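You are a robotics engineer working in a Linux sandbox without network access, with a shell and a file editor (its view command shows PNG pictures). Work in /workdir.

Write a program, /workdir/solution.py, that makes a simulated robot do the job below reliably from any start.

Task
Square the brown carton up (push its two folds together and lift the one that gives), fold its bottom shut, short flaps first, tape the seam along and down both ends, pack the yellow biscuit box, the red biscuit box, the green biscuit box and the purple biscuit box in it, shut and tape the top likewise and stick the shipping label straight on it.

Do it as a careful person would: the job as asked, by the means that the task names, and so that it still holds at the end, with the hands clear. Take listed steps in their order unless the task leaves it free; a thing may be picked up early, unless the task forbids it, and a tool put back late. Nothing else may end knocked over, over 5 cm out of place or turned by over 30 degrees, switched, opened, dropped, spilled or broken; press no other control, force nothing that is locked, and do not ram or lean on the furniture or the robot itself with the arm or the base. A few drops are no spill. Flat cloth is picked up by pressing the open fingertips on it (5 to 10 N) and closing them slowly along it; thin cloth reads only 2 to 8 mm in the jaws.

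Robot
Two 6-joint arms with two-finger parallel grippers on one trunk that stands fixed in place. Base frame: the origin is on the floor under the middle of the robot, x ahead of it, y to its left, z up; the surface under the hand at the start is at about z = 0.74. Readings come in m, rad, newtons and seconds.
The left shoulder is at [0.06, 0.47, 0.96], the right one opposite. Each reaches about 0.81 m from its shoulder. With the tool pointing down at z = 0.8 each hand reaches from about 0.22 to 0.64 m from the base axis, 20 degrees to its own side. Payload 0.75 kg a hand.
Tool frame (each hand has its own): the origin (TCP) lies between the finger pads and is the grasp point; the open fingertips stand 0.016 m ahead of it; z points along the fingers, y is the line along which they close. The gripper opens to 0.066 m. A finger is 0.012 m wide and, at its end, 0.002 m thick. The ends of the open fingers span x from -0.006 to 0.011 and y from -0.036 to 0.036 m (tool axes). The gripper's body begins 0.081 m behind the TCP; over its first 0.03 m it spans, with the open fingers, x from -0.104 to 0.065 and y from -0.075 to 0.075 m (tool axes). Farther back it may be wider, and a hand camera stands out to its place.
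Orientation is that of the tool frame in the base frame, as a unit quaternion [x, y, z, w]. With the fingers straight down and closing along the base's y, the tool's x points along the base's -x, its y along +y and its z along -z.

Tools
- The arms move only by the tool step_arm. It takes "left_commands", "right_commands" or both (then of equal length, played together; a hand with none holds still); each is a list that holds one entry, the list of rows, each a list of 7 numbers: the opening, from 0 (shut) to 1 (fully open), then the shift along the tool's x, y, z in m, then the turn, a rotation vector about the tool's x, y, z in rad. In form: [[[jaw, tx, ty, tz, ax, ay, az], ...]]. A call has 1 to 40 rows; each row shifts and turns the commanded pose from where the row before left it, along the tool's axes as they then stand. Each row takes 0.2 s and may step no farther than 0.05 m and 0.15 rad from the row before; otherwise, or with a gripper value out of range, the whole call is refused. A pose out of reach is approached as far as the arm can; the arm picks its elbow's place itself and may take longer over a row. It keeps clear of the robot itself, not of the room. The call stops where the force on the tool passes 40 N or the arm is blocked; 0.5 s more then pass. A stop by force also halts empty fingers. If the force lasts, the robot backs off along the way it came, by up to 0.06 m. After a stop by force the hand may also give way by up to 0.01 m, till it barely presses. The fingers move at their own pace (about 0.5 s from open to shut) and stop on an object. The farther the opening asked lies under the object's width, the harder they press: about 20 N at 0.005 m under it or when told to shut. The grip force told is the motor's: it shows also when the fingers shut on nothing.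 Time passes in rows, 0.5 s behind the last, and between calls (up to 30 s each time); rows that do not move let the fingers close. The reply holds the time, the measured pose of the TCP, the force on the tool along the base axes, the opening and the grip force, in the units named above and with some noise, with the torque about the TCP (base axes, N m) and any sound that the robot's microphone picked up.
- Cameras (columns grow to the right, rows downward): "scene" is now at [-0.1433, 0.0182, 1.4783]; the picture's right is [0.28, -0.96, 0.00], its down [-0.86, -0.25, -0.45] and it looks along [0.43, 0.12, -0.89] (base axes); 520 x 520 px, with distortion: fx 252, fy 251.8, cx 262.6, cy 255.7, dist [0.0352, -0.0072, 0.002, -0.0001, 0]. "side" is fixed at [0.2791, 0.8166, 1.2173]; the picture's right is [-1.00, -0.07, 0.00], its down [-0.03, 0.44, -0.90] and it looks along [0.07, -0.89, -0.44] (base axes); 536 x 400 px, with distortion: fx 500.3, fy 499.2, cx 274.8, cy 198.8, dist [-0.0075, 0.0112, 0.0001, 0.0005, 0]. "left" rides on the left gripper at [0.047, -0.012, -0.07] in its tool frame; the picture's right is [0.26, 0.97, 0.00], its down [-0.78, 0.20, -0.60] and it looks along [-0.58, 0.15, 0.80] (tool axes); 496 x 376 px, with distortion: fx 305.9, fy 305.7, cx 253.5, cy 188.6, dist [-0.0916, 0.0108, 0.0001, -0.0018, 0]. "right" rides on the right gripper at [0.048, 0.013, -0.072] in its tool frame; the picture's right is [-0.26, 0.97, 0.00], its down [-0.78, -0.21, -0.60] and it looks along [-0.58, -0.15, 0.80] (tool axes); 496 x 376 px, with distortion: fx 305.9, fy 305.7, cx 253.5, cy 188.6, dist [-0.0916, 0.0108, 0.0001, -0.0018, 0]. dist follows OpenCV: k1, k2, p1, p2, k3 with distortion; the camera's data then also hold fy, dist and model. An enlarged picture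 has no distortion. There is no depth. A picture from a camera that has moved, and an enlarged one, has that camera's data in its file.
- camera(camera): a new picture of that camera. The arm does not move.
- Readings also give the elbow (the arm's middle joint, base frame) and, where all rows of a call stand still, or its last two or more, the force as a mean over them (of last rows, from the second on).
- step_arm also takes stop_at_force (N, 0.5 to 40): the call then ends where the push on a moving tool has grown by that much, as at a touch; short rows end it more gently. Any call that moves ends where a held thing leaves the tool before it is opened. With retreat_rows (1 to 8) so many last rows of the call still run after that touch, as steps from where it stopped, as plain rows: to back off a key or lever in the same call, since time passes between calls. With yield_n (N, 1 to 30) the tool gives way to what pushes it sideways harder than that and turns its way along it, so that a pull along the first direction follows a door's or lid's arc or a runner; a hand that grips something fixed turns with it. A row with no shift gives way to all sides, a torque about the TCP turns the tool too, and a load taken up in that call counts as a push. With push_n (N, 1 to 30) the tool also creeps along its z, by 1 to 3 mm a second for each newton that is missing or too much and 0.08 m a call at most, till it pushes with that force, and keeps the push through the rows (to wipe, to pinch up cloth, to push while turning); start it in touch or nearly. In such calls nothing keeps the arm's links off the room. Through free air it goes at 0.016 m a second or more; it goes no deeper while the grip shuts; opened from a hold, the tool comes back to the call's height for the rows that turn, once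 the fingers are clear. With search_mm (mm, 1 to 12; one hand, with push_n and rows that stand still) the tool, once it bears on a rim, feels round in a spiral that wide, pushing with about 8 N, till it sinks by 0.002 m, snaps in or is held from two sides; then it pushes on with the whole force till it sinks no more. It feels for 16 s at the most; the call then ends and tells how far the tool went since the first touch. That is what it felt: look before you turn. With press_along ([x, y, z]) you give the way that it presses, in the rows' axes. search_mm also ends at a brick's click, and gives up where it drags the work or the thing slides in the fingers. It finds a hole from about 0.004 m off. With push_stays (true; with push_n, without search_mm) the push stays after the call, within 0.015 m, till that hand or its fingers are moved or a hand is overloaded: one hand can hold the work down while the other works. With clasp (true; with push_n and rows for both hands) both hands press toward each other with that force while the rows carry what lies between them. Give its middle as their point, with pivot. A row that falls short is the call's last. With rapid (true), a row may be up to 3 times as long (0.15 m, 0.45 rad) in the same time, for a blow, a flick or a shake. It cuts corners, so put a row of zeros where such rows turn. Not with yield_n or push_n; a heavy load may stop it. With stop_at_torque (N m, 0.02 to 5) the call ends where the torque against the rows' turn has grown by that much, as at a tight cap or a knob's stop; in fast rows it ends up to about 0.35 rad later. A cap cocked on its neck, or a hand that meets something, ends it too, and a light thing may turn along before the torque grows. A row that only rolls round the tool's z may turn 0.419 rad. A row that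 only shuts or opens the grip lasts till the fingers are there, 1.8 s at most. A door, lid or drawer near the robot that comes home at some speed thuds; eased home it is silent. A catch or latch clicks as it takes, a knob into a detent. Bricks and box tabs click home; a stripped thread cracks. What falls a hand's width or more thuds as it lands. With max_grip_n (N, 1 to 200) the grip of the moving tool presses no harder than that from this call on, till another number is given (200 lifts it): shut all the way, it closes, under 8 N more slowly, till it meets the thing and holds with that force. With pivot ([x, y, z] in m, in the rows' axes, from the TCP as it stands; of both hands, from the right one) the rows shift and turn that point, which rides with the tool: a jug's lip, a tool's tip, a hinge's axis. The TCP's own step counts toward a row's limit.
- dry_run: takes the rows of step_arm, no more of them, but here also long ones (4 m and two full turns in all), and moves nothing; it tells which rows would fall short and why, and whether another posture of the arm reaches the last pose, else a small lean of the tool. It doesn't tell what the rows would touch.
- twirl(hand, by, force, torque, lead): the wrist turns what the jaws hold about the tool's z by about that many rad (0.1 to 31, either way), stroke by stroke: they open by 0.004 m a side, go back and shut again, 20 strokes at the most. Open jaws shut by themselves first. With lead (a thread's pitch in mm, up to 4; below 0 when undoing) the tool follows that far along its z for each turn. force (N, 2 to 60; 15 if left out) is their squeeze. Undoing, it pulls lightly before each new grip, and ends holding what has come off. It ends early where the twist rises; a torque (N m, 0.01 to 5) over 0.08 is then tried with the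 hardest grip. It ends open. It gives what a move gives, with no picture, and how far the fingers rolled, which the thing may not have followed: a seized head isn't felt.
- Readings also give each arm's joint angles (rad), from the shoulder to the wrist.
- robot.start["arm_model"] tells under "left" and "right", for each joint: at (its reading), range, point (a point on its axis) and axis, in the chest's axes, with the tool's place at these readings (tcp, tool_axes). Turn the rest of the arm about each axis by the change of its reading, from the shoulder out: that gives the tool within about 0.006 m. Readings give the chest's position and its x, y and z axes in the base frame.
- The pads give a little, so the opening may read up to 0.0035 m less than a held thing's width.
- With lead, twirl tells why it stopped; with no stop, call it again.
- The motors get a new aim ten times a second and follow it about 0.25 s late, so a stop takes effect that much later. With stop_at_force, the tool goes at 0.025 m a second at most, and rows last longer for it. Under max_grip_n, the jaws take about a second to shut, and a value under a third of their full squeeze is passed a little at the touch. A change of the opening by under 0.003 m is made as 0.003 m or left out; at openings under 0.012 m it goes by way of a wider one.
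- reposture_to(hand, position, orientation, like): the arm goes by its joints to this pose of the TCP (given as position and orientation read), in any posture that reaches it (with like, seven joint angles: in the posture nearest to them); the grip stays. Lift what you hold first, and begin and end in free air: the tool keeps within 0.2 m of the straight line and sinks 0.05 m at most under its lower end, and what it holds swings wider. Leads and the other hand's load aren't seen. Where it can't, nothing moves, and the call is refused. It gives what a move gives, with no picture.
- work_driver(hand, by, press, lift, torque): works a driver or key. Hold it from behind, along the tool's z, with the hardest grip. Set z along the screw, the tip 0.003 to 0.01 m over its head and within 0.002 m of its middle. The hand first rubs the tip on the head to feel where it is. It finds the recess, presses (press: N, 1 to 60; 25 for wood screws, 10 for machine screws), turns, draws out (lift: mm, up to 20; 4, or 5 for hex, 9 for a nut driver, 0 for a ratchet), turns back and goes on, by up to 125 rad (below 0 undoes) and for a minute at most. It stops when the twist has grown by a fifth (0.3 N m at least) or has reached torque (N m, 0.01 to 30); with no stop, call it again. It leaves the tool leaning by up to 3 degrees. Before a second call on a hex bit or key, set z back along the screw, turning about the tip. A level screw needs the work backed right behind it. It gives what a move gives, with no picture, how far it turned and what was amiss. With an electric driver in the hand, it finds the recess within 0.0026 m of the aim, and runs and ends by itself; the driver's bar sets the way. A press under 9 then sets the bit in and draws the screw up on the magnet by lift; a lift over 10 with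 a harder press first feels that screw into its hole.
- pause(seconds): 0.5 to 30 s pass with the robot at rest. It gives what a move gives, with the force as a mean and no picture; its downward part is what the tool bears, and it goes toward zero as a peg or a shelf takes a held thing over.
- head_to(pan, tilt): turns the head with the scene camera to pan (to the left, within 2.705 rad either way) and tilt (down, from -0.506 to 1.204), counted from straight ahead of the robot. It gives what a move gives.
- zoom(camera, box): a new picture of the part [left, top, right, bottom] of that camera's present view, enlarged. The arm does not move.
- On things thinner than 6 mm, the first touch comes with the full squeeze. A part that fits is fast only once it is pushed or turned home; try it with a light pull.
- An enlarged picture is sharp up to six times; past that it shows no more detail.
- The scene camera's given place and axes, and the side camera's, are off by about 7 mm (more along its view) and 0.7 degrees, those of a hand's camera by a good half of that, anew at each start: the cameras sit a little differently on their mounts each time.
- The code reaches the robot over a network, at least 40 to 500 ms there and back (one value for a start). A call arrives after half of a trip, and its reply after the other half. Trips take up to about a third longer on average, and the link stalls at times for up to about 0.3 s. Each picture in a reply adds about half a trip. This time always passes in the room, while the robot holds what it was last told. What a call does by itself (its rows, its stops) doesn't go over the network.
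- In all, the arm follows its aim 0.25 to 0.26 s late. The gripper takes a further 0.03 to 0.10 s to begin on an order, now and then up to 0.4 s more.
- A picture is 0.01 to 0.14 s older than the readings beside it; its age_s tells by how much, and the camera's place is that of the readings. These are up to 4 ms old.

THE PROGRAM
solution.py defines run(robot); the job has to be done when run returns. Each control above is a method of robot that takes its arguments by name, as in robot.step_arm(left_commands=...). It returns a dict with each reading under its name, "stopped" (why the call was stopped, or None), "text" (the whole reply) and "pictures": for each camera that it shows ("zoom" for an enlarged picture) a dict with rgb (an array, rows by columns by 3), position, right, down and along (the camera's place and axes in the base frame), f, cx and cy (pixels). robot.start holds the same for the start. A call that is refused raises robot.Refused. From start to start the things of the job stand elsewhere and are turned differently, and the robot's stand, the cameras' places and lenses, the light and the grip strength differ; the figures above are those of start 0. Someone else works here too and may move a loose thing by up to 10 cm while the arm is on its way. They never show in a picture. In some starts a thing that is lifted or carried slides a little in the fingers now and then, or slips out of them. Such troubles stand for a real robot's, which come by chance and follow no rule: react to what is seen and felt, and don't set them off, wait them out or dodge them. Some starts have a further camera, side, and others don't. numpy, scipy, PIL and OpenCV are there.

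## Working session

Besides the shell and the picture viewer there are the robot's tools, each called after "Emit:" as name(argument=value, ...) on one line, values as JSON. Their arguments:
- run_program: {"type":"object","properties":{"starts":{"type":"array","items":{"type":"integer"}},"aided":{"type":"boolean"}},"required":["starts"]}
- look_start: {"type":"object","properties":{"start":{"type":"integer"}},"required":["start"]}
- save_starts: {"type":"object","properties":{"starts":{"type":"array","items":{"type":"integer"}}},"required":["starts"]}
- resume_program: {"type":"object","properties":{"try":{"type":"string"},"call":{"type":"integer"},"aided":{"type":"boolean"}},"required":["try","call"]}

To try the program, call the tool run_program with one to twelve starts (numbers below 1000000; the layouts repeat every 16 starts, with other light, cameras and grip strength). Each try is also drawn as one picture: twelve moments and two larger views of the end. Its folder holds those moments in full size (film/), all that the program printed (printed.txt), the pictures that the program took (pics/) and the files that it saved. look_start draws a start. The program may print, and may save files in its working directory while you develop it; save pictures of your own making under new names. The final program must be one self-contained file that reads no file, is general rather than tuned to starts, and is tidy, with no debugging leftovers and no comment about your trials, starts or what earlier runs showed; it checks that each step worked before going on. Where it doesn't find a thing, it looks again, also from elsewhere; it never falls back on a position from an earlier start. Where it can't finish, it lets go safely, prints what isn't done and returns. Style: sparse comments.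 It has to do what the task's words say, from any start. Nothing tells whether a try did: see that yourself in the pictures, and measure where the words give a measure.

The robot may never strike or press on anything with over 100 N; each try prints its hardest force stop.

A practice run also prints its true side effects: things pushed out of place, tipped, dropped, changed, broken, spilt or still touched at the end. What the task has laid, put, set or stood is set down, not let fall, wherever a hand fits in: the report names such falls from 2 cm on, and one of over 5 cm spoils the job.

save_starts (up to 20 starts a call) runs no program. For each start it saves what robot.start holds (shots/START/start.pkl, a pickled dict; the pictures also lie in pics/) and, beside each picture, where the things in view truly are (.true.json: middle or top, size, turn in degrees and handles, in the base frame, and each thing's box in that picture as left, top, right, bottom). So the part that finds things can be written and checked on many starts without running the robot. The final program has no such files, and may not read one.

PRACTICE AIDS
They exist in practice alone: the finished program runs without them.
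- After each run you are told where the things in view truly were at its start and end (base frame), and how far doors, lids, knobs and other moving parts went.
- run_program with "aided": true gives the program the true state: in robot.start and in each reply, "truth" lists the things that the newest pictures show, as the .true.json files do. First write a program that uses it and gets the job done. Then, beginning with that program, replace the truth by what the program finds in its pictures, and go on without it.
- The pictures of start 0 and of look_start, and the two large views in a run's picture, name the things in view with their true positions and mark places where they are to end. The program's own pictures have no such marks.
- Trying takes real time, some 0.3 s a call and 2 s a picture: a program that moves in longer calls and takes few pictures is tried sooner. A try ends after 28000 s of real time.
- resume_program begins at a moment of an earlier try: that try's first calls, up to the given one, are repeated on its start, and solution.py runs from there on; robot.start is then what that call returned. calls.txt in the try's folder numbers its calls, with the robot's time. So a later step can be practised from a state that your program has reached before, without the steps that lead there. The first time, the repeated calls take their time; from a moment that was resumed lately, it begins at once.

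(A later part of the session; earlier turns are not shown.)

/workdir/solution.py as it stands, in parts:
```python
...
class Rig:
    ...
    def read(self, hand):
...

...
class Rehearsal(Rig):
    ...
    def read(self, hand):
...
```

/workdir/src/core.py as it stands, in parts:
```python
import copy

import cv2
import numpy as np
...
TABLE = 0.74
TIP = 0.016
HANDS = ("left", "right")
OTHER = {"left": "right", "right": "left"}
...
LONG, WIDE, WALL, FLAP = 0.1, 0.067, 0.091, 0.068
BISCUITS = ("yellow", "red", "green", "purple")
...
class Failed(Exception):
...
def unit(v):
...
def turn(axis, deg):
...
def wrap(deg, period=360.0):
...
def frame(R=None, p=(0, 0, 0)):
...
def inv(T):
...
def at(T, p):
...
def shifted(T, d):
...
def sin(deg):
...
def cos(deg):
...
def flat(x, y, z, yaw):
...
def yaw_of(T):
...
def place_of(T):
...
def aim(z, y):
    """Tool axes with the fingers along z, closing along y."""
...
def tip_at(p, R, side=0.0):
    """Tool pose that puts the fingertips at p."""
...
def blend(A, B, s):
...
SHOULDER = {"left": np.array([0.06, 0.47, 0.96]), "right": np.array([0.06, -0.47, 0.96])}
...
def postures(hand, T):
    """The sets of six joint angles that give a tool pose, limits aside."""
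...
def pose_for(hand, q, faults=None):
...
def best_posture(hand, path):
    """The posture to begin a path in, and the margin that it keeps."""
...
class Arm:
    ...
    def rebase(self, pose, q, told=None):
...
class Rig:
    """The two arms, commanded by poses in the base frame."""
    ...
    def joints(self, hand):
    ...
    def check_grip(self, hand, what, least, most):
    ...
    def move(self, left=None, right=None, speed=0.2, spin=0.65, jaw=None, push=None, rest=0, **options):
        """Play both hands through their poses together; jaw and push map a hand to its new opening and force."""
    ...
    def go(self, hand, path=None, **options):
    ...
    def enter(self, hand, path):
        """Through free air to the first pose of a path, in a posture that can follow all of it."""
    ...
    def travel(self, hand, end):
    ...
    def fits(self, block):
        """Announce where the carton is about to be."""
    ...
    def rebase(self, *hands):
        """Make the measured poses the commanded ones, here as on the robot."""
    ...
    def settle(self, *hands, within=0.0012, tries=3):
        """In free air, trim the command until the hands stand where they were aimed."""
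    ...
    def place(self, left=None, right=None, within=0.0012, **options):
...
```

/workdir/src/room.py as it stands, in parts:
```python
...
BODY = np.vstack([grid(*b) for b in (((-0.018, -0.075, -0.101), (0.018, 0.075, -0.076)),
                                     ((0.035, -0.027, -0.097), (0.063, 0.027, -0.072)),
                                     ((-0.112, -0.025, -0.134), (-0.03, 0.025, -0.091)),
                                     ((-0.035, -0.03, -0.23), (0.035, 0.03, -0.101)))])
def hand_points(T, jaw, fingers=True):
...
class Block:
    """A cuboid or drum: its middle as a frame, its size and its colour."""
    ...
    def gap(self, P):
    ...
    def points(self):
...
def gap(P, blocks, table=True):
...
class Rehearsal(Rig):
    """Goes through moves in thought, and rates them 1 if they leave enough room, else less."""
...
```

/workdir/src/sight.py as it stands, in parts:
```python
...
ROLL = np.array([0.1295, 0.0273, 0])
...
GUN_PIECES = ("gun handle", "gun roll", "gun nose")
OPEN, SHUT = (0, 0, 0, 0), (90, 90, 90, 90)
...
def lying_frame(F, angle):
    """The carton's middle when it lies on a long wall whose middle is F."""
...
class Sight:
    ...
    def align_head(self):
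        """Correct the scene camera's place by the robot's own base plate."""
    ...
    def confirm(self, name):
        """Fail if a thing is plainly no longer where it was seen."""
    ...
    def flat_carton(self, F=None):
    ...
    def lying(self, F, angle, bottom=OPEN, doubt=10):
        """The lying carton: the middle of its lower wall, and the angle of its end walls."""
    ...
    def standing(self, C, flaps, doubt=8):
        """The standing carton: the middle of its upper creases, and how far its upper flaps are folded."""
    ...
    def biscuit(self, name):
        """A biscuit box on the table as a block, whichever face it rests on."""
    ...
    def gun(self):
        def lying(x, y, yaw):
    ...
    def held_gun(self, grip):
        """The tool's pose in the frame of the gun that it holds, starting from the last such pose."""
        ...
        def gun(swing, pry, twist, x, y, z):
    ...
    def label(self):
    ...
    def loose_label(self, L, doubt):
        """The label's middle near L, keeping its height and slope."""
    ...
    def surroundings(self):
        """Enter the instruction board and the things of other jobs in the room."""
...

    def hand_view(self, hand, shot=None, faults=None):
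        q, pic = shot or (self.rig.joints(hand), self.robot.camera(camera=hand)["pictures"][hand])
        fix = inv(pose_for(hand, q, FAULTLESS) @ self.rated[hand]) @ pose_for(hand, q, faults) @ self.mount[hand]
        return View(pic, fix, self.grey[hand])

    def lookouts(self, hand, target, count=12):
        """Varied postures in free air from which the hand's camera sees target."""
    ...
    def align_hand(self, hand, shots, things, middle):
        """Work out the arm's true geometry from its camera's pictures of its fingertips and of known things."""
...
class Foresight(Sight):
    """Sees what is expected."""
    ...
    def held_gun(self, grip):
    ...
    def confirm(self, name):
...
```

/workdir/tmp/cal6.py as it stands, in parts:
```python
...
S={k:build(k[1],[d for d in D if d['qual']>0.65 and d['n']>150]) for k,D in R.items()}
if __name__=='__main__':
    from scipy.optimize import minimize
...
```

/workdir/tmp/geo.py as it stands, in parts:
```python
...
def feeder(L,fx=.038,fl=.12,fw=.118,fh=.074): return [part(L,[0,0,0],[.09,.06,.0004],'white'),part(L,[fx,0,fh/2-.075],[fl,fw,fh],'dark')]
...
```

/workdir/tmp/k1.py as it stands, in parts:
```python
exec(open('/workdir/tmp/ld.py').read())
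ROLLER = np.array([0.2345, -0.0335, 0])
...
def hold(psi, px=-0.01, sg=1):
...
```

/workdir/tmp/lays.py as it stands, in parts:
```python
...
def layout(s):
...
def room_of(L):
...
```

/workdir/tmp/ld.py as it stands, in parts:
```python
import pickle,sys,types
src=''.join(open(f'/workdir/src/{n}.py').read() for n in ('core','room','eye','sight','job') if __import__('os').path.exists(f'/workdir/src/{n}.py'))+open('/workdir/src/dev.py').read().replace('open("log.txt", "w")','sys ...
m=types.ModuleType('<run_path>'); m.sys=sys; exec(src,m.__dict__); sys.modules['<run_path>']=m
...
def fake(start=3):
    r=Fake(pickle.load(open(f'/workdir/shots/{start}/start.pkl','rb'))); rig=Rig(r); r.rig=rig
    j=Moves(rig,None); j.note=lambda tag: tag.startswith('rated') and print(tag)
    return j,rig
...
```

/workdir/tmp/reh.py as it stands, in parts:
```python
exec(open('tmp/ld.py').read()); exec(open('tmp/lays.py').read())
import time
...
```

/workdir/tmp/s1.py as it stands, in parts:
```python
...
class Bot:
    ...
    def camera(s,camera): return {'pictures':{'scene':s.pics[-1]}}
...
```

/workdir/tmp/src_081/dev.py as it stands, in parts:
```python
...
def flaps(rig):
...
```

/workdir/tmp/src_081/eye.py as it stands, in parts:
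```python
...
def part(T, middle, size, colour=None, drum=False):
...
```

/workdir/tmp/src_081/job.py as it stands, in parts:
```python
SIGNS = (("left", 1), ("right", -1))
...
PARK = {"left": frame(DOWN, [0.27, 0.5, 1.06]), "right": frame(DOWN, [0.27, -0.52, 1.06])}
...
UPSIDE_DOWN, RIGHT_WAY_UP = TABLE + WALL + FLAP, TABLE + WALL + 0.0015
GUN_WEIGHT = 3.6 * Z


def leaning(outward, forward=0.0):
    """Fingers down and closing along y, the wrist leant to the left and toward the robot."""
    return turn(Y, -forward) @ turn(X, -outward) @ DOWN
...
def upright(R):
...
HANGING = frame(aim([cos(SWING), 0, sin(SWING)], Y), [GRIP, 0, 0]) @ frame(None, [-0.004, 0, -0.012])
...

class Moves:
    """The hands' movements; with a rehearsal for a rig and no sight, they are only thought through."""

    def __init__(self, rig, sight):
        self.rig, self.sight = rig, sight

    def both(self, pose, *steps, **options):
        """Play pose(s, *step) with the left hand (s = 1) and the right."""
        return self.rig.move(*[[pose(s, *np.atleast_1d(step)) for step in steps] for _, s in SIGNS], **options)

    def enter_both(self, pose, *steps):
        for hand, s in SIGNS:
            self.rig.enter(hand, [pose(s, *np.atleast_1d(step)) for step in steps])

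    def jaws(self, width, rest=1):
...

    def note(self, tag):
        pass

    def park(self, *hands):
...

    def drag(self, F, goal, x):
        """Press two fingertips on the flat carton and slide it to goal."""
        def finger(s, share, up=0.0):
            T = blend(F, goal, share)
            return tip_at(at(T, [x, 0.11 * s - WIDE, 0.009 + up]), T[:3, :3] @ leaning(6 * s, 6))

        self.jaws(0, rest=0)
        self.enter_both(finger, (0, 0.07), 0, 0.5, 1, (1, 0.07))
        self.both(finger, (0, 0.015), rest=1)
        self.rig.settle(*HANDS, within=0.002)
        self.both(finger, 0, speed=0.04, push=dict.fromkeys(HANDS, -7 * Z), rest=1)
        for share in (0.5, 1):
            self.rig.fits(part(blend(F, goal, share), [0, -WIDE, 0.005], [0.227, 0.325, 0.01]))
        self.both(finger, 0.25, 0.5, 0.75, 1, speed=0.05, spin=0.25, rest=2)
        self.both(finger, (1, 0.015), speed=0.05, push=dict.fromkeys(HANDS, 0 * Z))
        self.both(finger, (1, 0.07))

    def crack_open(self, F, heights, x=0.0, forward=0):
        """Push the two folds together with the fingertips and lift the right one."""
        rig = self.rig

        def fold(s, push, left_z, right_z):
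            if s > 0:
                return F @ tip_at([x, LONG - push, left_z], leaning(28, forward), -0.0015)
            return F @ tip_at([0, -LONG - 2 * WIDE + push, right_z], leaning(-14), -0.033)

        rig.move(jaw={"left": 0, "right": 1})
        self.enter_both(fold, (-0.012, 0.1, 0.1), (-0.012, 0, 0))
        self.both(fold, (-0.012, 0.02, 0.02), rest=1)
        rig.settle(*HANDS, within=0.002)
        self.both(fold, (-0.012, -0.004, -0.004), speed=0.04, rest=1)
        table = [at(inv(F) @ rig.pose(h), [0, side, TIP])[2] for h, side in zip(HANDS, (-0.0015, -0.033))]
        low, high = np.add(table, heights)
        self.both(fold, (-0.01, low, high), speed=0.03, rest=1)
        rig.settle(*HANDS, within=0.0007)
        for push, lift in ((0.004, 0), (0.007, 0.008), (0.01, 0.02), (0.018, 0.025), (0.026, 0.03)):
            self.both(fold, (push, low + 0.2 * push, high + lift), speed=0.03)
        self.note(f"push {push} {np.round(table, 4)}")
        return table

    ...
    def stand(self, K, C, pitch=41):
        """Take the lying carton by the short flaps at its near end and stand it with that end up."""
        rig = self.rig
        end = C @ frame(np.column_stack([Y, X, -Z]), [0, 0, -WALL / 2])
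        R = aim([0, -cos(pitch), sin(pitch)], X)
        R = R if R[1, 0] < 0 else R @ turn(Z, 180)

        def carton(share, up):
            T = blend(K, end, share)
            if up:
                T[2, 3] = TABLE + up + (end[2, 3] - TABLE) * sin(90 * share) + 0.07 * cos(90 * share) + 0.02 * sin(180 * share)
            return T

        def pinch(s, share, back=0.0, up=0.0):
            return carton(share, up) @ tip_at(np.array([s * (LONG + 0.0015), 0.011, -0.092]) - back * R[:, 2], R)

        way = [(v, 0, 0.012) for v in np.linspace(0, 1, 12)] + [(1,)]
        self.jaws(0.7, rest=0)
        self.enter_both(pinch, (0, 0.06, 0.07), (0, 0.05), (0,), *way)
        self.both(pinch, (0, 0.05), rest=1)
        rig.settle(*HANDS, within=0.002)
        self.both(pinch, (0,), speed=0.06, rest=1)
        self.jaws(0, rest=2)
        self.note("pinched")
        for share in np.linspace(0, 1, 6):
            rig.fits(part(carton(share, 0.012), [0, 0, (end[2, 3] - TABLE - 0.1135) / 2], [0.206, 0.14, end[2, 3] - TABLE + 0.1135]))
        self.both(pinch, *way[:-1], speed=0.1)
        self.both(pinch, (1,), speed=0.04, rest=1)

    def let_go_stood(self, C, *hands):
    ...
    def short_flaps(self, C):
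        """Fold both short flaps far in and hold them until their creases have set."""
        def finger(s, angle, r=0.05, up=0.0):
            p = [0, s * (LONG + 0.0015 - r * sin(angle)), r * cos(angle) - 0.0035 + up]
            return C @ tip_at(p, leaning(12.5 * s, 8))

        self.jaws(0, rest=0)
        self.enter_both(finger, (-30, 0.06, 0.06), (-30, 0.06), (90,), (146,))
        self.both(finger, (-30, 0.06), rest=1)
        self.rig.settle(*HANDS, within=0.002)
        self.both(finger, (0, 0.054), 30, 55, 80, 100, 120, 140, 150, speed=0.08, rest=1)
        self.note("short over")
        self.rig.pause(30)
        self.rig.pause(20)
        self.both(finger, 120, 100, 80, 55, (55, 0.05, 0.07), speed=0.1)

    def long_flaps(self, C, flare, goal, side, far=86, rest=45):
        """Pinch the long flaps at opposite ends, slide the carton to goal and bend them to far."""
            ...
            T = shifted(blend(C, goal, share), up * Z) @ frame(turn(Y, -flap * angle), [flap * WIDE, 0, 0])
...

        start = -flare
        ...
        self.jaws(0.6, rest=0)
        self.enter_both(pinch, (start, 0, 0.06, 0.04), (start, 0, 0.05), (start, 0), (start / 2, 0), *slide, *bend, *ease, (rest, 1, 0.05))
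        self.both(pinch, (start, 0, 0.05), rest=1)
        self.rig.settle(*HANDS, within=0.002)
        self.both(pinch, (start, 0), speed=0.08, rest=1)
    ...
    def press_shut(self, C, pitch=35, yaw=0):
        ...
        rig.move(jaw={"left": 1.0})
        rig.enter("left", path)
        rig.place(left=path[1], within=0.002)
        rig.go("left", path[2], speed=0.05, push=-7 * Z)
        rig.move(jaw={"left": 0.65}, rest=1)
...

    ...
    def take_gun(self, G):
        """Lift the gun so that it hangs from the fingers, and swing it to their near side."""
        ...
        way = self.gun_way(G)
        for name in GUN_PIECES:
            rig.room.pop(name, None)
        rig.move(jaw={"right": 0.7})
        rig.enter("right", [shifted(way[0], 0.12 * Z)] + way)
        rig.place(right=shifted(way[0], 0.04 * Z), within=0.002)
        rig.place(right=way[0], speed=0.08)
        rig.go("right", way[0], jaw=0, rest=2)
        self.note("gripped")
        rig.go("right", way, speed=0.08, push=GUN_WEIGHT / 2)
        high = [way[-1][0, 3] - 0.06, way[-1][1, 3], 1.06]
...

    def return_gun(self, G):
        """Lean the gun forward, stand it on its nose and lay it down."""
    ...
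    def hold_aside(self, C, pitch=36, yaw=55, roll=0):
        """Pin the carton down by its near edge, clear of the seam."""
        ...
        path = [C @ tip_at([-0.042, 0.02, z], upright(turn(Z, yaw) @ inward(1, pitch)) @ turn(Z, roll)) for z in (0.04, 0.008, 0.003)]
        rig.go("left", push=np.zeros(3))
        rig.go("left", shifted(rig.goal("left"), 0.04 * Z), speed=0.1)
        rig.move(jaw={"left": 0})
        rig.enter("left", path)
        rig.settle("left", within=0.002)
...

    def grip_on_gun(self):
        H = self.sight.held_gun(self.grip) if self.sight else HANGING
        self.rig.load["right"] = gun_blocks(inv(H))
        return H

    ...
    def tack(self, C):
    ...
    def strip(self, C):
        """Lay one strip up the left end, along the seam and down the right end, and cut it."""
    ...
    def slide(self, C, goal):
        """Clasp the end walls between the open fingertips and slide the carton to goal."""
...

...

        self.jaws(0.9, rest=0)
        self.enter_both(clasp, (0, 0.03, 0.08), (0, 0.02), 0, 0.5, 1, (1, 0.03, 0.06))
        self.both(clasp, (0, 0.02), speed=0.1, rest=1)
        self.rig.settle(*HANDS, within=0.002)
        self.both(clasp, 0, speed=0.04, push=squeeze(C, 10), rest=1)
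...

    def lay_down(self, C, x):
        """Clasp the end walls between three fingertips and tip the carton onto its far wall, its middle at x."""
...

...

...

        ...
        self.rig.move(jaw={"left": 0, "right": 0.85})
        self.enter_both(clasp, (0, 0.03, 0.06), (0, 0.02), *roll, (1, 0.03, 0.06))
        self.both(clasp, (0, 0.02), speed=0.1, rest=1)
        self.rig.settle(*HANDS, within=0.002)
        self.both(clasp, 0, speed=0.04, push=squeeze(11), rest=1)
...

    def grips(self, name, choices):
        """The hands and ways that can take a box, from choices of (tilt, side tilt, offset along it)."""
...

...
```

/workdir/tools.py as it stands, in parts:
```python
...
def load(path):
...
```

```bash
cd /workdir && python3 - <<'E'
def sub(old, new, count=1, path='/workdir/src/job.py'):
    s=open(path).read(); assert old in s, (path, old); open(path,'w').write(s.replace(old,new,count))
sub('''    """The hands' movements; with a rehearsal for a rig and no sight, they are only thought through."""

    def __init__(self, rig, sight):
        self.rig, self.sight = rig, sight
''','''    """The hands' movements; with a rehearsal for a rig, they are only thought through."""

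    def __init__(self, rig, sight):
        self.rig, self.sight, self.grip = rig, sight, HANGING

    def trial(self, floor):
        trial = copy.copy(self)
        trial.rig = Rehearsal(self.rig, floor)
        trial.sight = Foresight(trial.rig, self.sight)
        return trial

    def choose(self, step, choices):
        """The choice with which a step leaves most room and has fewest boxes in its way; early ones are preferred."""
        best, merit = None, self.rig.floor
        for rank, choice in enumerate(choices):
            handicap = 0.002 * rank
            if merit + handicap >= 1:
                break
            trial = self.trial(merit + handicap)
            try:
                step(trial, *choice)
            except Failed:
                continue
            value = trial.rig.rating - handicap - 0.1 * len(trial.rig.in_the_way)
            if value > merit:
                best, merit = choice, value
        self.note(f"rated {step.__name__} {merit:.2f}", best)
        if best is None:
            raise Failed("the hands have no room for it")
        return best

    def perform(self, step, choices):
        return step(self, *self.choose(step, choices))
''')
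sub('''    def note(self, tag):
        pass
''','''    def pinch_both(self):
        self.jaws(0, rest=2)
        self.note("pinched")
        for hand in HANDS:
            self.rig.check_grip(hand, "flap", 0.001, 0.005)

    def note(self, *what):
        pass
''')
sub('''        self.jaws(0, rest=2)
        self.note("pinched")
        for share in np.linspace(0, 1, 6):''','''        self.pinch_both()
        for share in np.linspace(0, 1, 6):''')
sub('''        self.jaws(0, rest=2)
        self.note("pinched")
        self.both(pinch, (start / 2, 0)''','''        self.pinch_both()
        self.both(pinch, (start / 2, 0)''')
sub('''        self.note("pinched")
        rig.fits(part(C, [0.03''','''        rig.check_grip("right", "flap", 0.001, 0.005)
        rig.fits(part(C, [0.03''')
sub('''        self.jaws(0, rest=0)
        self.enter_both(finger, (0, 0.07), 0, 0.5, 1, (1, 0.07))
''','''        for share in (1, 0.5):
            self.rig.fits(part(blend(F, goal, share), [0, -WIDE, 0.005], [0.227, 0.325, 0.01]))
        self.jaws(0, rest=0)
        self.enter_both(finger, (0, 0.07), 0, 0.5, 1, (1, 0.07))
        self.sight.confirm("carton")
''')
sub('''        for share in (0.5, 1):
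            self.rig.fits(part(blend(F, goal, share), [0, -WIDE, 0.005], [0.227, 0.325, 0.01]))
        self.both(finger, 0.25''','''        self.both(finger, 0.25''')
sub('''(-0.012, 0.1, 0.1), (-0.012, 0, 0))
''','''(-0.012, 0.1, 0.1), (-0.012, 0, 0))
        self.sight.confirm("carton")
''')
sub('''(0, 0.05), (0,), *way)
''','''(0, 0.05), (0,), *way)
        self.sight.confirm("carton")
''')
sub('''(-30, 0.06), (90,), (146,))
''','''(-30, 0.06), (90,), (146,))
        self.sight.confirm("carton")
''')
sub('''*ease, (rest, 1, 0.05))
''','''*ease, (rest, 1, 0.05))
        self.sight.confirm("carton")
''')
sub('''0, 0.5, 1, (1, 0.03, 0.06))
''','''0, 0.5, 1, (1, 0.03, 0.06))
        self.sight.confirm("carton")
''')
sub('''*roll, (1, 0.03, 0.06))
''','''*roll, (1, 0.03, 0.06))
        self.sight.confirm("carton")
''')
sub('''        rig.enter("left", path)
        rig.place(left=path[1], within=0.002)''','''        rig.enter("left", path)
        self.sight.confirm("carton")
        rig.place(left=path[1], within=0.002)''')
sub('''        for name in GUN_PIECES:
            rig.room.pop(name, None)
        rig.move(jaw={"right": 0.7})
        rig.enter("right", [shifted(way[0], 0.12 * Z)] + way)
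''','''        rig.move(jaw={"right": 0.7})
        rig.enter("right", [shifted(way[0], 0.12 * Z)] + way)
        self.sight.confirm("gun")
        for name in GUN_PIECES:
            rig.room.pop(name, None)
''')
sub('''        self.note("gripped")
        rig.go("right", way, speed''','''        rig.check_grip("right", "tape gun", 0.017, 0.026)
        rig.go("right", way, speed''')
sub('''        H = self.sight.held_gun(self.grip) if self.sight else HANGING
''','''        self.rig.check_grip("right", "tape gun", 0.017, 0.03)
        H = self.sight.held_gun(self.grip)
''')
s=open('/workdir/src/job.py').read()
s=s[:s.index('    def grips(self, name, choices):')]+'''    def grips(self, box, others):
        """The hands that can take a box, each with its pose in the box's frame, best first."""
        hands = sorted(HANDS, key=lambda h: np.linalg.norm(box.T[:3, 3] - SHOULDER[h]))
        for tilt, side, yaw, offset, end in GRIPS:
            grip = frame(turn(Z, end)) @ tip_at([offset, 0, box.half[2] - 0.0135], turn(Z, yaw) @ turn(X, side) @ leaning(0, tilt))
            yield from ((hand, grip) for hand in hands if has_room(hand, box.T @ grip, others))

    def pick(self, name, hand, grip):
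        rig, box = self.rig, self.rig.room[name]
        way = descent(box.T @ grip)
        self.park(OTHER[hand])
        rig.go(hand, jaw=1.0)
        rig.enter(hand, way)
        self.sight.confirm(name)
        del rig.room[name], self.sight.seen[name]
        rig.place(**{hand: way[1]}, speed=0.1)
        rig.go(hand, way[2], speed=0.06, rest=1)
        rig.go(hand, jaw=0, rest=1)
        self.note(f"gripped {name}")
        rig.check_grip(hand, f"{name} box", 2 * box.half[1] - 0.006, 2 * box.half[1] + 0.004)
        # The box lines up with the pads.
        held = frame(aim(inv(grip)[:3, 2] * [1, 0, 1], np.sign(grip[1, 1]) * Y), inv(grip)[:3, 3] * [1, 0, 1])
        rig.load[hand] = [Block(held, 2 * box.half, name)]
        rig.go(hand, way[::-1], speed=0.1)

    def put_down(self, hand, T):
        """Set the held box down on the table with the hand at T."""
        rig, (box,) = self.rig, self.rig.load[hand]
        way = descent(shifted(T, (TABLE + 0.002 - at(T, box.points())[:, 2].min()) * Z))
        rig.enter(hand, way)
        rig.settle(hand, within=0.002)
        rig.check_grip(hand, f"{box.colour} box", 0.025, 0.055)
        rig.go(hand, way, speed=0.08, rest=1)
        rig.go(hand, jaw=1.0, rest=1)
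        rig.load[hand] = []
        rig.go(hand, way[::-1], speed=0.1)

    def put_in(self, hand, C, ys, floor, lean):
        """Lower the held box at the first of ys, slide it through the others and let go."""
        rig, (box,) = self.rig, self.rig.load[hand]

        def held(y, up=0.0):
            R = C[:3, :3] @ turn(Z, 60 * y) @ turn(X, 400 * y) @ leaning(0, lean)
            P = box.points() @ R.T
            middle = at(C, [0.017, y, 0]) - (R @ box.T[:3, 3] @ C[:3, 0]) * C[:3, 0] - TIP * (R[:, 2] @ C[:3, 1]) * C[:3, 1]
            return frame(R, [*middle[:2], TABLE + floor + 0.003 + up - P[:, 2].min()])

        def shaft(y):
            inner = np.clip(y, -0.03, 0.03)
            return [held(inner, 0.18 - floor), held(inner, 0.06), held(y, 0.02), held(y)]

        way = shaft(ys[0]) + [held(y) for y in ys[1:]]
        rig.enter(hand, way)
        rig.settle(hand, within=0.002)
        rig.check_grip(hand, f"{box.colour} box", 0.025, 0.055)
        rig.go(hand, way, speed=0.08, rest=1)
        self.note("down")
        rig.go(hand, jaw=(2 * box.half[1] + 0.0107) / 0.066, rest=1)
        rig.load[hand] = []
        rig.go(hand, shaft(ys[-1])[::-1], speed=0.1)

    def peel(self, L, pitch, yaw):
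        """Pinch the label's free end and lift it off the feeder."""
        rig = self.rig
        way = [L @ flat(-0.033 - back, 0, up, 0) @ pincer(pitch, yaw, depth) for back, up, depth in
               ((0, 0.005, -0.035), (0, 0.005, 0), (0.01, 0.022, 0), (0.03, 0.07, 0))]
        rig.go("left", jaw=0.45)
        rig.enter("left", way)
        self.sight.confirm("feeder")
        rig.room.pop("label", None)
        rig.settle("left")
        rig.go("left", way[1], speed=0.05, rest=1)
        rig.go("left", jaw=0, rest=2)
        rig.go("left", way[2:], speed=0.035, rest=1)
        self.note("peeled")
        rig.check_grip("left", "label", 0.0002, 0.002)

    def lay_label(self, goal, pitch, yaw):
        """Lower the label about its far end, pin that down with the right hand and let go."""
        rig = self.rig

        def pinch(rise, up=0.0, depth=0.0):
            return aimed @ flat(0.045 - 0.078 * cos(rise), 0, 0.078 * sin(rise) + up, 0) @ pincer(pitch - 5, yaw, depth)

        aimed = goal
        rig.enter("left", [pinch(32, 0.015), pinch(7), pinch(7, 0.06, -0.09)])
        rig.settle("left")
        hanging = goal @ frame(None, [0.045, 0, 0.015]) @ frame(turn(Y, 32)) @ frame(None, [-0.045, 0, 0])
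        aimed = hanging @ inv(self.sight.loose_label(hanging, (0.005, 0.005, 5))) @ goal
        rig.go("right", jaw=0.45)
        rig.enter("right", [dabber(goal, 0.06, 0.06), dabber(goal, 0.028, 0)])
        rig.place(left=pinch(32, 0.015))
        rig.go("left", [pinch(rise) for rise in (32, 25, 18, 12, 7)], speed=0.03, rest=1)
        self.note("laid")
        rig.place(right=dabber(goal, 0.028, 0.015), speed=0.1)
        rig.go("right", dabber(goal, 0.028, 0), speed=0.03, push=-6 * Z, rest=2)
        rig.go("left", pinch(7, 0.003), jaw=0.15, rest=1)
        rig.go("left", pinch(7, 0.006, -0.03), speed=0.03, rest=1)
        rig.go("left", pinch(7, 0.06, -0.09), speed=0.1)
        self.park("left")
        for along in (0.0, -0.03):
            rig.go("right", shifted(rig.goal("right"), 0.012 * Z), speed=0.05, push=np.zeros(3))
            rig.place(right=dabber(goal, along, 0.012), speed=0.06, within=0.002)
            rig.go("right", dabber(goal, along, 0), speed=0.03, push=-6 * Z, rest=2)
        rig.go("right", shifted(rig.goal("right"), 0.05 * Z), speed=0.05, push=np.zeros(3))
'''
s=s.replace('''class Moves:''','''def pincer(pitch, yaw, depth):
    """Fingertips at the origin, closing up and down."""
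    R = turn(Z, yaw) @ aim([cos(pitch), 0, -sin(pitch)], Z)
    return tip_at(depth * unit(R[:, 2] * [1, 1, 0]), R)


def dabber(L, x, z):
    return L @ tip_at([x, 0, z], upright(aim([-cos(60), 0, -sin(60)], Y)))


def descent(T):
    return [shifted(T, 0.07 * Z - 0.02 * T[:3, 2]), shifted(T, 0.025 * Z), T]


def has_room(hand, T, others):
    return (max(map(slack, postures(hand, T)), default=-1) > 0.04 and gap(hand_points(T, 1), others) > 0.004
            and gap(at(T, BODY), others) > 0.012 and best_posture(hand, descent(T))[0] > 0.04)


class Moves:''')
s=s.replace('''GUN_WEIGHT = 3.6 * Z
''','''GUN_WEIGHT = 3.6 * Z
# Ways to take a box: tilt, side tilt, yaw, offset along it and which end is which.
GRIPS = sorted(product((18, 10, 25, 32), (0, -10, 10, -20, 20), (0, -12, 12), (0.018, 0.006), (0, 180)),
               key=lambda c: abs(c[0] - 18) + 1.2 * abs(c[1]) + 1.2 * abs(c[2]) - 600 * c[3])
''')
open('/workdir/src/job.py','w').write(s)
sub('import copy\n','import copy\nfrom itertools import product\n',path='/workdir/src/core.py')
E
cat > src/plan.py <<'E'


def ranked(cost, *options):
    return sorted(product(*options), key=lambda choice: cost(*choice))


def steps(first, last, step):
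    return np.arange(first, last + step / 2, step)


def apart(A, B):
    """The distance between two places of the carton, a degree counting as two millimetres."""
    return np.linalg.norm((A - B)[:2, 3]) + 0.002 * abs(wrap(yaw_of(A) - yaw_of(B)))


class Job(Moves):
    """The steps of the job; each looks first, so it can be begun again after a mishap."""

    def __init__(self, rig, sight):
        super().__init__(rig, sight)
        self.C, self.flaps, self.packed, self.needed = None, OPEN, [], []

    def prepare(self):
        """Find the things, and use them to measure the true geometry of both arms."""
        rig, sight = self.rig, self.sight
        rig.room["unknown"] = Block(flat(0.45, 0, TABLE + 0.04, 0), [0.55, 1.4, 0.08])
        self.jaws(1.0, rest=0)
        self.park()
        sight.align_head()
        self.survey()
        del rig.room["unknown"]
        before, middle, shots = dict(sight.seen), at(self.C, [0.09, -0.05, 0.01]), {h: [] for h in HANDS}
        for hand, s in SIGNS:
            for q in sight.lookouts(hand, middle + 0.04 * s * Y):
                rig.travel(hand, q)
                rig.go(hand, rig.goal(hand), rest=2)
                shots[hand].append(sight.shoot(hand))
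            self.park(hand)
        self.survey()
        things = [b for name, parts in sight.seen.items() for a, b in zip(before[name], parts) if apart(a.T, b.T) < 0.01]
        for hand, arm in rig.arms.items():
            sight.align_hand(hand, shots[hand], things, middle)
            arm.goal = pose_for(hand, arm.q)

    def survey(self):
        self.G = self.sight.gun()
        self.sight.label()
        for name in BISCUITS:
            self.sight.biscuit(name)
        self.C = self.sight.flat_carton(self.C)
        self.sight.surroundings()

    def look(self, C=None, flaps=None):
        self.C, self.flaps = self.sight.standing(self.C if C is None else C, self.flaps if flaps is None else flaps)
        return self.C

    def make_room(self, *work):
        """Think the work through, and set aside the boxes that stand in its way."""
        for _ in BISCUITS:
            trial = self.trial(self.rig.floor)
            for step in work:
                step(trial)
            self.needed += trial.rig.swept
            if not trial.rig.in_the_way:
                return
            for name in sorted(trial.rig.in_the_way):
                self.set_aside(name)

    def set_aside(self, name):
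        box = self.sight.biscuit(name)
        others, needed = [b for n, b in self.rig.room.items() if n != name], np.vstack(self.needed)
        hand_grips = list(islice(self.grips(box, others), 6))
        places = ranked(lambda x, y, yaw: np.hypot(x - box.T[0, 3], y - box.T[1, 3]) + 0.001 * abs(yaw),
                        steps(0.24, 0.6, 0.015), steps(-0.3, 0.36, 0.015), (0, -30, 30, -60, 60, 90))
        for x, y, yaw in places:
            there = Block(flat(x, y, box.T[2, 3], yaw), 2 * box.half, name)
            if gap(there.points(), others, False) > 0.018 and there.gap(needed) > 0.02:
                for (hand, grip), end in product(hand_grips, (0, 180)):
                    held = inv(hold(grip))
                    if has_room(hand, there.T @ frame(turn(Z, end)) @ held, others):
                        self.note("aside", name, hand, x, y, yaw)
                        self.pick(name, hand, grip)
                        self.put_down(hand, there.T @ frame(turn(Z, end)) @ held)
                        self.rig.room[name] = there
                        self.park(hand)
                        self.sight.biscuit(name)
                        return
        raise Failed(f"there is no free place for the {name} box")

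    def square_up(self):
        def open_up(job, F):
            job.rig.fits(part(F, [0, -WIDE, 0.005], [0.227, 0.325, 0.01]))
            usual = np.clip(F[1, 3] + 0.1, 0.02, 0.12)
            ways = ranked(lambda travel, x, lean: abs(travel - usual) + abs(x) + 0.002 * lean, (0.03, 0.06, 0.09, 0.12), (0, -0.025), (0, 15, 28))
            job.C = job.perform(Job.square, [(F, *way) for way in ways])

        def bring(job, goal):
            job.perform(Job.drag, [(F, goal, x) for x in (0, 0.03, 0.06, 0.09) if at(F, [x, -WIDE, 0])[0] > 0.26])
            job.park()

        def rehearse(job, goal):
            if goal is not F:
                bring(job, goal)
            open_up(job, goal)

        F = self.C = self.sight.flat_carton(self.C)
        for _ in range(3):
            goals = [flat(x, F[1, 3] + dy, TABLE, yaw) for x, dy, yaw in product((0.335, 0.32, 0.35, 0.308), steps(-0.06, 0.09, 0.01), (0, -6))]
            goals.sort(key=lambda T: apart(T, F) + 2 * abs(T[0, 3] - 0.335) + 0.004 * abs(yaw_of(T)))
            goal, = self.choose(rehearse, [(T,) for T in [F] * bool(abs(yaw_of(F)) < 9 and 0.3 < F[0, 3] < 0.36) + goals])
            if goal is F or apart(goal, F) < 0.012:
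                break
            bring(self, goal)
            F = self.C = self.sight.flat_carton(goal)
        open_up(self, F)
        self.C, angle = self.sight.lying(self.C, 82)
        if angle < 60:
            raise Failed("the carton did not stay open")

    def stand_up(self, bottom, places, then):
        """Stand the lying carton at the first place that leaves room for what follows."""
        def stand(job, C, pitch):
            job.stand(lying_frame(F, angle), C, pitch)
            then(job, C)

        F, angle = self.sight.lying(self.C, 85, bottom)
        self.perform(stand, [(C, pitch) for C in places for pitch in (41, 35)])

    def bottom_up(self):
        def let_go(job, C):
            job.let_go_stood(C, *HANDS)
            job.park()
            job.look(C, OPEN)

        self.stand_up(OPEN, [flat(x, y, UPSIDE_DOWN, 0) for x, y in ranked(lambda x, y: abs(x - 0.305) + abs(y + 0.025), (0.29, 0.305, 0.32), steps(-0.085, 0.02, 0.015))], let_go)

    def fold(self):
        """Fold the upper flaps, short ones first, and leave the carton where it can be taped."""
        top = self.C[2, 3] < UPSIDE_DOWN

        def fold_long(job, D, side):
            job.long_flaps(C, max(0, -job.flaps[0]), D, side)
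            job.park()
            job.look(D, (45, 85, 45, 85))

        def rehearse(job, D, side):
            fold_long(job, D, side)
            job.tape()

        for _ in range(3):
            if min(self.flaps[1::2]) > 76:
                break
            self.short_flaps(self.look())
            self.park()
            self.look(flaps=(self.flaps[0], 85, self.flaps[2], 85))
        else:
            raise Failed("the short flaps spring back")
        C, x0 = self.C, 0.37 if top else 0.31
        places = ranked(lambda x, y, yaw: abs(x - x0) + abs(y + 0.03) + 0.002 * abs(yaw - 30), steps(x0 - 0.015, x0 + 0.03, 0.015), steps(-0.075, 0.015, 0.015), (30, 24, 36))
        fold_long(self, *self.choose(rehearse, [(flat(x, y, C[2, 3], yaw), -1) for x, y, yaw in places[:30]]))
        if min(self.flaps[::2]) < 28:
            raise Failed("the long flaps did not fold")

    def tape(self):
        def pin_and_strip(job, pitch, yaw):
            job.hold_aside(job.C, pitch, yaw)
            job.strip(job.look())

        C, self.G = self.look(), self.sight.gun()
        self.perform(Job.press_shut, [(C, pitch, yaw) for yaw in (0, 8, -8, 15, -15, 25) for pitch in (35, 28, 42, 48)])
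        self.look(flaps=SHUT)
        self.take_gun(self.G)
        self.tack(self.C)
        self.perform(pin_and_strip, [(pitch, yaw) for pitch in (36, 30, 42) for yaw in (70, 55, 85)])
        self.return_gun(self.G)
        self.lift_off("left")
        self.park()
        self.look()
        if min(self.flaps[::2]) < 80:
            raise Failed("the tape does not hold the flaps")

    def tip_over(self):
        def tip(job, D, x):
            job.slide(C, D)
            job.park()
            job.C = job.lay_down(job.look(D), x)
            job.park()

        C = self.look()
        places = ranked(lambda x, y, to: abs(x - 0.325) + abs(y) + abs(to - 0.335), (0.31, 0.325, 0.34), steps(-0.09, 0.06, 0.015), (0.335, 0.35))
        self.perform(tip, [(flat(x, y, C[2, 3], 0), to) for x, y, to in places])
        self.sight.lying(self.C, 90, SHUT)

    def top_up(self):
        def flare(job, C):
            job.let_go_stood(C, "right")
            job.flare(job.look(C, OPEN))
            job.let_go_stood(job.C, "left")
            job.park()
            job.look(flaps=(-40, 0, 0, 0))

        self.stand_up(SHUT, [flat(x, y, RIGHT_WAY_UP, 0) for x, y in ranked(lambda x, y: abs(x - 0.275) + abs(y + 0.015), (0.275, 0.29), steps(-0.06, 0.03, 0.015))], flare)

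    def pack(self):
        rig = self.rig
        for ys, floor in SLOTS[len(self.packed):]:
            C = self.look()
            boxes = {name: self.sight.biscuit(name) for name in BISCUITS if name not in self.packed}
            ways = [(name, *way) for name, box in boxes.items() for way in islice(self.grips(box, [b for n, b in rig.room.items() if n != name]), 1)]
            if not ways:
                raise Failed("no box is within reach")
            name, hand, grip = min(ways, key=lambda way: np.abs(way[2][:3, 2] - leaning(0, 18)[:, 2] * np.sign(way[2][1, 1])) @ [0, 1, 0])
            self.note("packing", name, hand, np.round(grip[:3, 2], 2))
            self.pick(name, hand, grip)
            self.perform(Job.put_in, [(hand, C, ys, floor, lean) for lean in (18, 22, 14)])
            self.packed = self.packed + [name]
            self.park(hand)

    def stick_label(self):
        def stick(job, goal, pitch, yaw):
            job.peel(L, pitch, yaw)
            job.lay_label(goal, pitch, yaw)

        C, L = self.look(), self.sight.label()
        ways = ranked(lambda x, pitch, yaw: 100 * x + abs(pitch - 30) + abs(yaw), (-0.033, 0.033), (30, 24, 36, 42), steps(-60, 30, 15))
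        self.perform(stick, [(C @ flat(x, 0, 0.003, -90), pitch, yaw) for x, pitch, yaw in ways])
        self.park()


SLOTS = (((0.053,), 0.0065), ((-0.016, 0.02, 0.007), 0.0065), ((-0.054,), 0.0065), ((0.003,), 0.038))
WORK = {"squaring the carton": Job.square_up, "standing it bottom up": Job.bottom_up, "folding the bottom": Job.fold,
        "taping the bottom": Job.tape, "tipping it over": Job.tip_over, "standing it top up": Job.top_up, "packing the boxes": Job.pack,
        "folding the top": Job.fold, "taping the top": Job.tape, "sticking the label on": Job.stick_label}
E
python3 - <<'E'
def sub(old, new, count=1, path='/workdir/src/job.py'):
    s=open(path).read(); assert old in s, (path, old); open(path,'w').write(s.replace(old,new,count))
sub('import product','import islice, product',path='/workdir/src/core.py')
sub('''        # The box lines up with the pads.
        held = frame(aim(inv(grip)[:3, 2] * [1, 0, 1], np.sign(grip[1, 1]) * Y), inv(grip)[:3, 3] * [1, 0, 1])
        rig.load[hand] = [Block(held, 2 * box.half, name)]
''','''        rig.load[hand] = [Block(hold(grip), 2 * box.half, name)]
''')
sub('''def descent(T):''','''def hold(grip):
    """A box in the tool's frame once it has lined up with the pads."""
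    B = inv(grip)
    return frame(aim(B[:3, 2] * [1, 0, 1], np.sign(B[1, 1]) * Y), B[:3, 3] * [1, 0, 1])


def descent(T):''')
sub('''        rig.go("left", push=np.zeros(3))
        rig.go("left", shifted(rig.goal("left"), 0.04 * Z), speed=0.1)
        rig.move(jaw={"left": 0})
''','''        self.lift_off("left")
        rig.move(jaw={"left": 0})
''')
sub('''    def drag(self, F''','''    def lift_off(self, hand):
        self.rig.go(hand, push=np.zeros(3))
        self.rig.go(hand, shifted(self.rig.goal(hand), 0.04 * Z), speed=0.1)

    def drag(self, F''')
sub('''    def hand_view(self, hand, shot=None, faults=None):
        q, pic = shot or (self.rig.joints(hand), self.robot.camera(camera=hand)["pictures"][hand])
''','''    def shoot(self, hand):
        self.rig.reply = self.robot.camera(camera=hand)
        return self.rig.joints(hand), self.rig.reply["pictures"][hand]

    def hand_view(self, hand, shot, faults=None):
        q, pic = shot
''',path='/workdir/src/sight.py')
E
python3 - <<'E'
import pickle,glob
r,e=pickle.load(open(sorted(glob.glob('/workdir/runs/081_start0/k*.pkl'))[0],'rb')); print(r.keys()); print(r['text'][:600])
E
```

```text
dict_keys(['stopped', 'text', 'taken', 'truth', 'pictures'])
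taken
```

```bash
cd /workdir && python3 - <<'E'
def sub(old, new, count=1, path='/workdir/src/job.py'):
    s=open(path).read(); assert old in s, (path, old); open(path,'w').write(s.replace(old,new,count))
sub('''        self.rig.reply = self.robot.camera(camera=hand)
        return self.rig.joints(hand), self.rig.reply["pictures"][hand]
''','''        return self.rig.joints(hand), self.robot.camera(camera=hand)["pictures"][hand]
''',path='/workdir/src/sight.py')
sub("('core','room','eye','sight','job')","('core','room','eye','sight','job','plan')",path='/workdir/tmp/ld.py')
sub("j=Moves(rig,None); j.note=lambda tag: tag.startswith('rated') and print(tag)","j=Moves(rig,None)",path='/workdir/tmp/ld.py')
E
cat > tmp/off.py <<'E'
# think the whole job through on the layouts: python3 tmp/off.py [-v] 0 1 2
exec(open('tmp/ld.py').read()); exec(open('tmp/lays.py').read())
import time
Rig.enter=_enter
V='-v' in sys.argv
def short_(w): return w.replace('left','L').replace('right','R').replace(' hand','').replace(' and ','/').replace('the ','').replace(' cannot','!').replace('gun ','').replace(' ','')[:14]
_rate=Rehearsal.rate
def rate(s,v,what):
    if v<s.rating: s.what=what
    _rate(s,v,what)
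Rehearsal.rate=rate; Rehearsal.what=''
def fmt(c):
    if isinstance(c,np.ndarray) and c.shape==(4,4): return '(%.3f %.3f %.0f)'%tuple(place_of(c))
    if isinstance(c,(tuple,list)): return '['+' '.join(map(fmt,c))+']'
    return '%.3g'%c if isinstance(c,float) else str(c)
def setup(s):
    L=layout(s); _,rig=fake(); rig.room=room_of(L)
    for n in BISCUITS: rig.room[n].colour=n
    for h in HANDS: rig.arms[h].rebase(PARK[h],postures(h,PARK[h])[0])
    class S: seen={n:[rig.room[n]] for n in BISCUITS}; last={'gun':[*at(L['gun'],ROLL)[:2],yaw_of(L['gun'])],'feeder':place_of(rig.room['label'].T)}
    j=Job(rig,S); j.C=L['flat']; j=j.trial(-0.6); j.rig.rate=lambda v,w,r=j.rig: (v<r.rating) and (setattr(r,'rating',v),setattr(r,'what',w))
    return j
def note(self,*w):
    if self is TOP[0] and (w[0].startswith(('rated','aside','packing'))) and V: print('    ',*map(fmt,w))
    elif self is TOP[0] and w[0]=='aside': print('aside',w[1],end=' ')
Moves.note=note; TOP=[None]
if __name__=='__main__':
  for s in [int(a) for a in sys.argv[1:] if a.isdigit()]:
    j=TOP[0]=setup(s); work=list(WORK.items()); print('==',s,end='\n' if V else ' ')
    for n,(name,step) in enumerate(work):
        t0=time.time(); j.rig.rating=1; j.rig.what=''; j.rig.in_the_way=set()
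        try:
            if n==0: j.make_room(*[w[1] for w in work[:6]])
            step(j)
        except Failed as e: print(name,'FAILED',e); break
        print(f'{step.__name__} {j.rig.rating:.2f}',short_(j.rig.what),*j.rig.in_the_way,f'{time.time()-t0:.0f}s',end='\n' if V else ' | ',flush=True)
    print()
E
timeout 550 python3 tmp/off.py -v 3
```

```text
== 3
     rated rehearse 0.97 [(0.335 0.002 -6)]
     rated drag 1.00 [(0.330 0.002 0) (0.335 0.002 -6) 0]
     rated rehearse 0.99 [(0.335 0.002 -6)]
     rated square 0.96 [(0.335 0.002 -6) 0.06 -0.025 15]
square_up 0.99 Ljoints 27s
     rated stand 0.55 [(0.290 -0.010 0) 35]
bottom_up 0.58 carton/deck 2s
     rated rehearse 0.98 [(0.310 -0.030 30) -1]
fold 0.00 twoarms 3s
     rated press_shut 1.00 [(0.310 -0.030 30) 28 0]
     rated pin_and_strip 1.00 [36 70]
tape 0.98 twoarms 1s
     rated tip 0.54 [(0.325 0.000 0) 0.335]
tip_over 0.54 L/deck 2s
     rated stand 1.00 [(0.275 -0.015 0) 35]
top_up 1.00  1s
     packing red right [ 0.42  0.   -0.91]
     rated put_in 1.00 [right (0.275 -0.015 0) [0.053] 0.0065 18]
     packing green right [ 0.31  0.   -0.95]
     rated put_in 1.00 [right (0.275 -0.015 0) [-0.016 0.02 0.007] 0.0065 18]
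     packing purple right [ 0.31  0.   -0.95]
     rated put_in 1.00 [right (0.275 -0.015 0) [-0.054] 0.0065 18]
     packing yellow left [-0.31  0.   -0.95]
     rated put_in 1.00 [left (0.275 -0.015 0) [0.003] 0.038 18]
pack 0.64 Ljoints yellow 0s
     rated rehearse 0.70 [(0.370 -0.060 36) -1]
fold 0.00 twoarms 7s
     rated press_shut 1.00 [(0.370 -0.060 36) 28 0]
     rated pin_and_strip 1.00 [36 55]
tape 0.98 twoarms 1s
     rated stick 1.00 [(0.343 -0.079 -54) 30 0]
stick_label 1.00  0s
```

```bash
cd /workdir && python3 - <<'E'
def sub(old, new, count=1, path='/workdir/src/job.py'):
    s=open(path).read(); assert old in s, (path, old); open(path,'w').write(s.replace(old,new,count))
sub("leaning(12.5 * s, 8))","leaning(s * np.interp(angle, (30, 80, 100, 140), (12.5, 17, 17, 12.5)), 8))")
E
export OMP_NUM_THREADS=1 OPENBLAS_NUM_THREADS=1; (timeout 570 python3 tmp/off.py 0 1 2 4 5 6 7 8 > tmp/o1.txt 2>&1 &  timeout 570 python3 tmp/off.py 9 10 11 12 13 14 15 > tmp/o2.txt 2>&1; wait); cat tmp/o1.txt tmp/o2.txt | sed 's/ 1.00  / 1 /g'
```

```text
== 0 squaring the carton FAILED the hands have no room for it

== 1 aside green square_up 0.29 carton/roll 217s | bottom_up 0.36 carton/deck 2s | fold 1 4s | tape 0.98 twoarms 1s | tip_over 0.08 L/label 15s | top_up 1 1s | pack 0.68 Rjoints purple 0s | fold 0.55 L/feeder 16s | tape 0.98 twoarms 2s | stick_label 1 0s | 
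== 2 aside red square_up 1 30s | bottom_up 0.76 Rjoints 2s | fold 1 4s | tape 0.98 twoarms 1s | tip_over 0.54 L/deck 2s | top_up 1 1s | pack 1 0s | fold 1 3s | tape 0.98 twoarms 1s | stick_label 1 0s | 
== 4 aside yellow square_up 0.20 L/label 28s | bottom_up 0.76 Rjoints 2s | fold 1 4s | tape 0.98 twoarms 1s | tip_over 0.54 L/deck 2s | top_up 1 1s | pack 0.64 Lload/label 0s | fold 1 6s | tape 0.98 twoarms 2s | stick_label 1 0s | 
== 5 squaring the carton FAILED the hands have no room for it

== 6 squaring the carton FAILED the hands have no room for it

== 7 square_up 1 16s | bottom_up 0.76 Rjoints 2s | fold 1 4s | tape 0.98 twoarms 1s | tip_over 0.54 L/deck 3s | top_up 1 1s | pack 0.98 Rjoints 1s | fold 1 7s | tape 0.98 twoarms 2s | stick_label 1 0s | 
== 8 square_up 1 83s | bottom_up 0.66 carton/deck 1s | fold 1 2s | tape 0.98 twoarms 1s | tip_over 0.54 L/deck 2s | top_up 1 0s | pack 0.53 L/feeder 0s | == 9 square_up 0.94 carton/roll 22s | bottom_up 0.66 carton/deck 2s | fold 1 3s | tape 0.98 twoarms 1s | tip_over 0.54 L/deck 3s | top_up 1 1s | packing the boxes FAILED no box is within reach

== 10 square_up 1 50s | bottom_up 0.76 Rjoints 2s | fold 1 14s | tape 0.55 Rload/board 1s | tip_over 0.54 L/deck 2s | top_up 1 0s | pack 0.49 R/roll 0s | fold 0.82 R/roll 20s | tape 0.55 Rload/board 1s | stick_label 1 0s | 
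== 11 squaring the carton FAILED the hands have no room for it

== 12 square_up 1 16s | bottom_up 0.76 Rjoints 2s | fold 1 4s | tape 0.98 twoarms 1s | tip_over 0.54 L/deck 4s | top_up 1 1s | pack 0.78 Rjoints green 1s | fold 0.56 R/roll 10s | tape -0.10 twoarms 2s | stick_label 1 0s | 
== 13 square_up 1 17s | bottom_up 0.66 Ljoints 2s | fold 1 3s | tape 0.98 twoarms 1s | tip_over 0.54 L/deck 2s | top_up 1 0s | packing the boxes FAILED no box is within reach

== 14 square_up 1 19s | bottom_up 0.76 Rjoints 2s | fold 1 2s | tape 0.98 twoarms 1s | tip_over 0.54 L/deck 8s | top_up 1 0s | pack 0.67 Rjoints purple 0s | folding the top FAILED the hands have no room for it

== 15 squaring the carton FAILED the hands have no room for it
```

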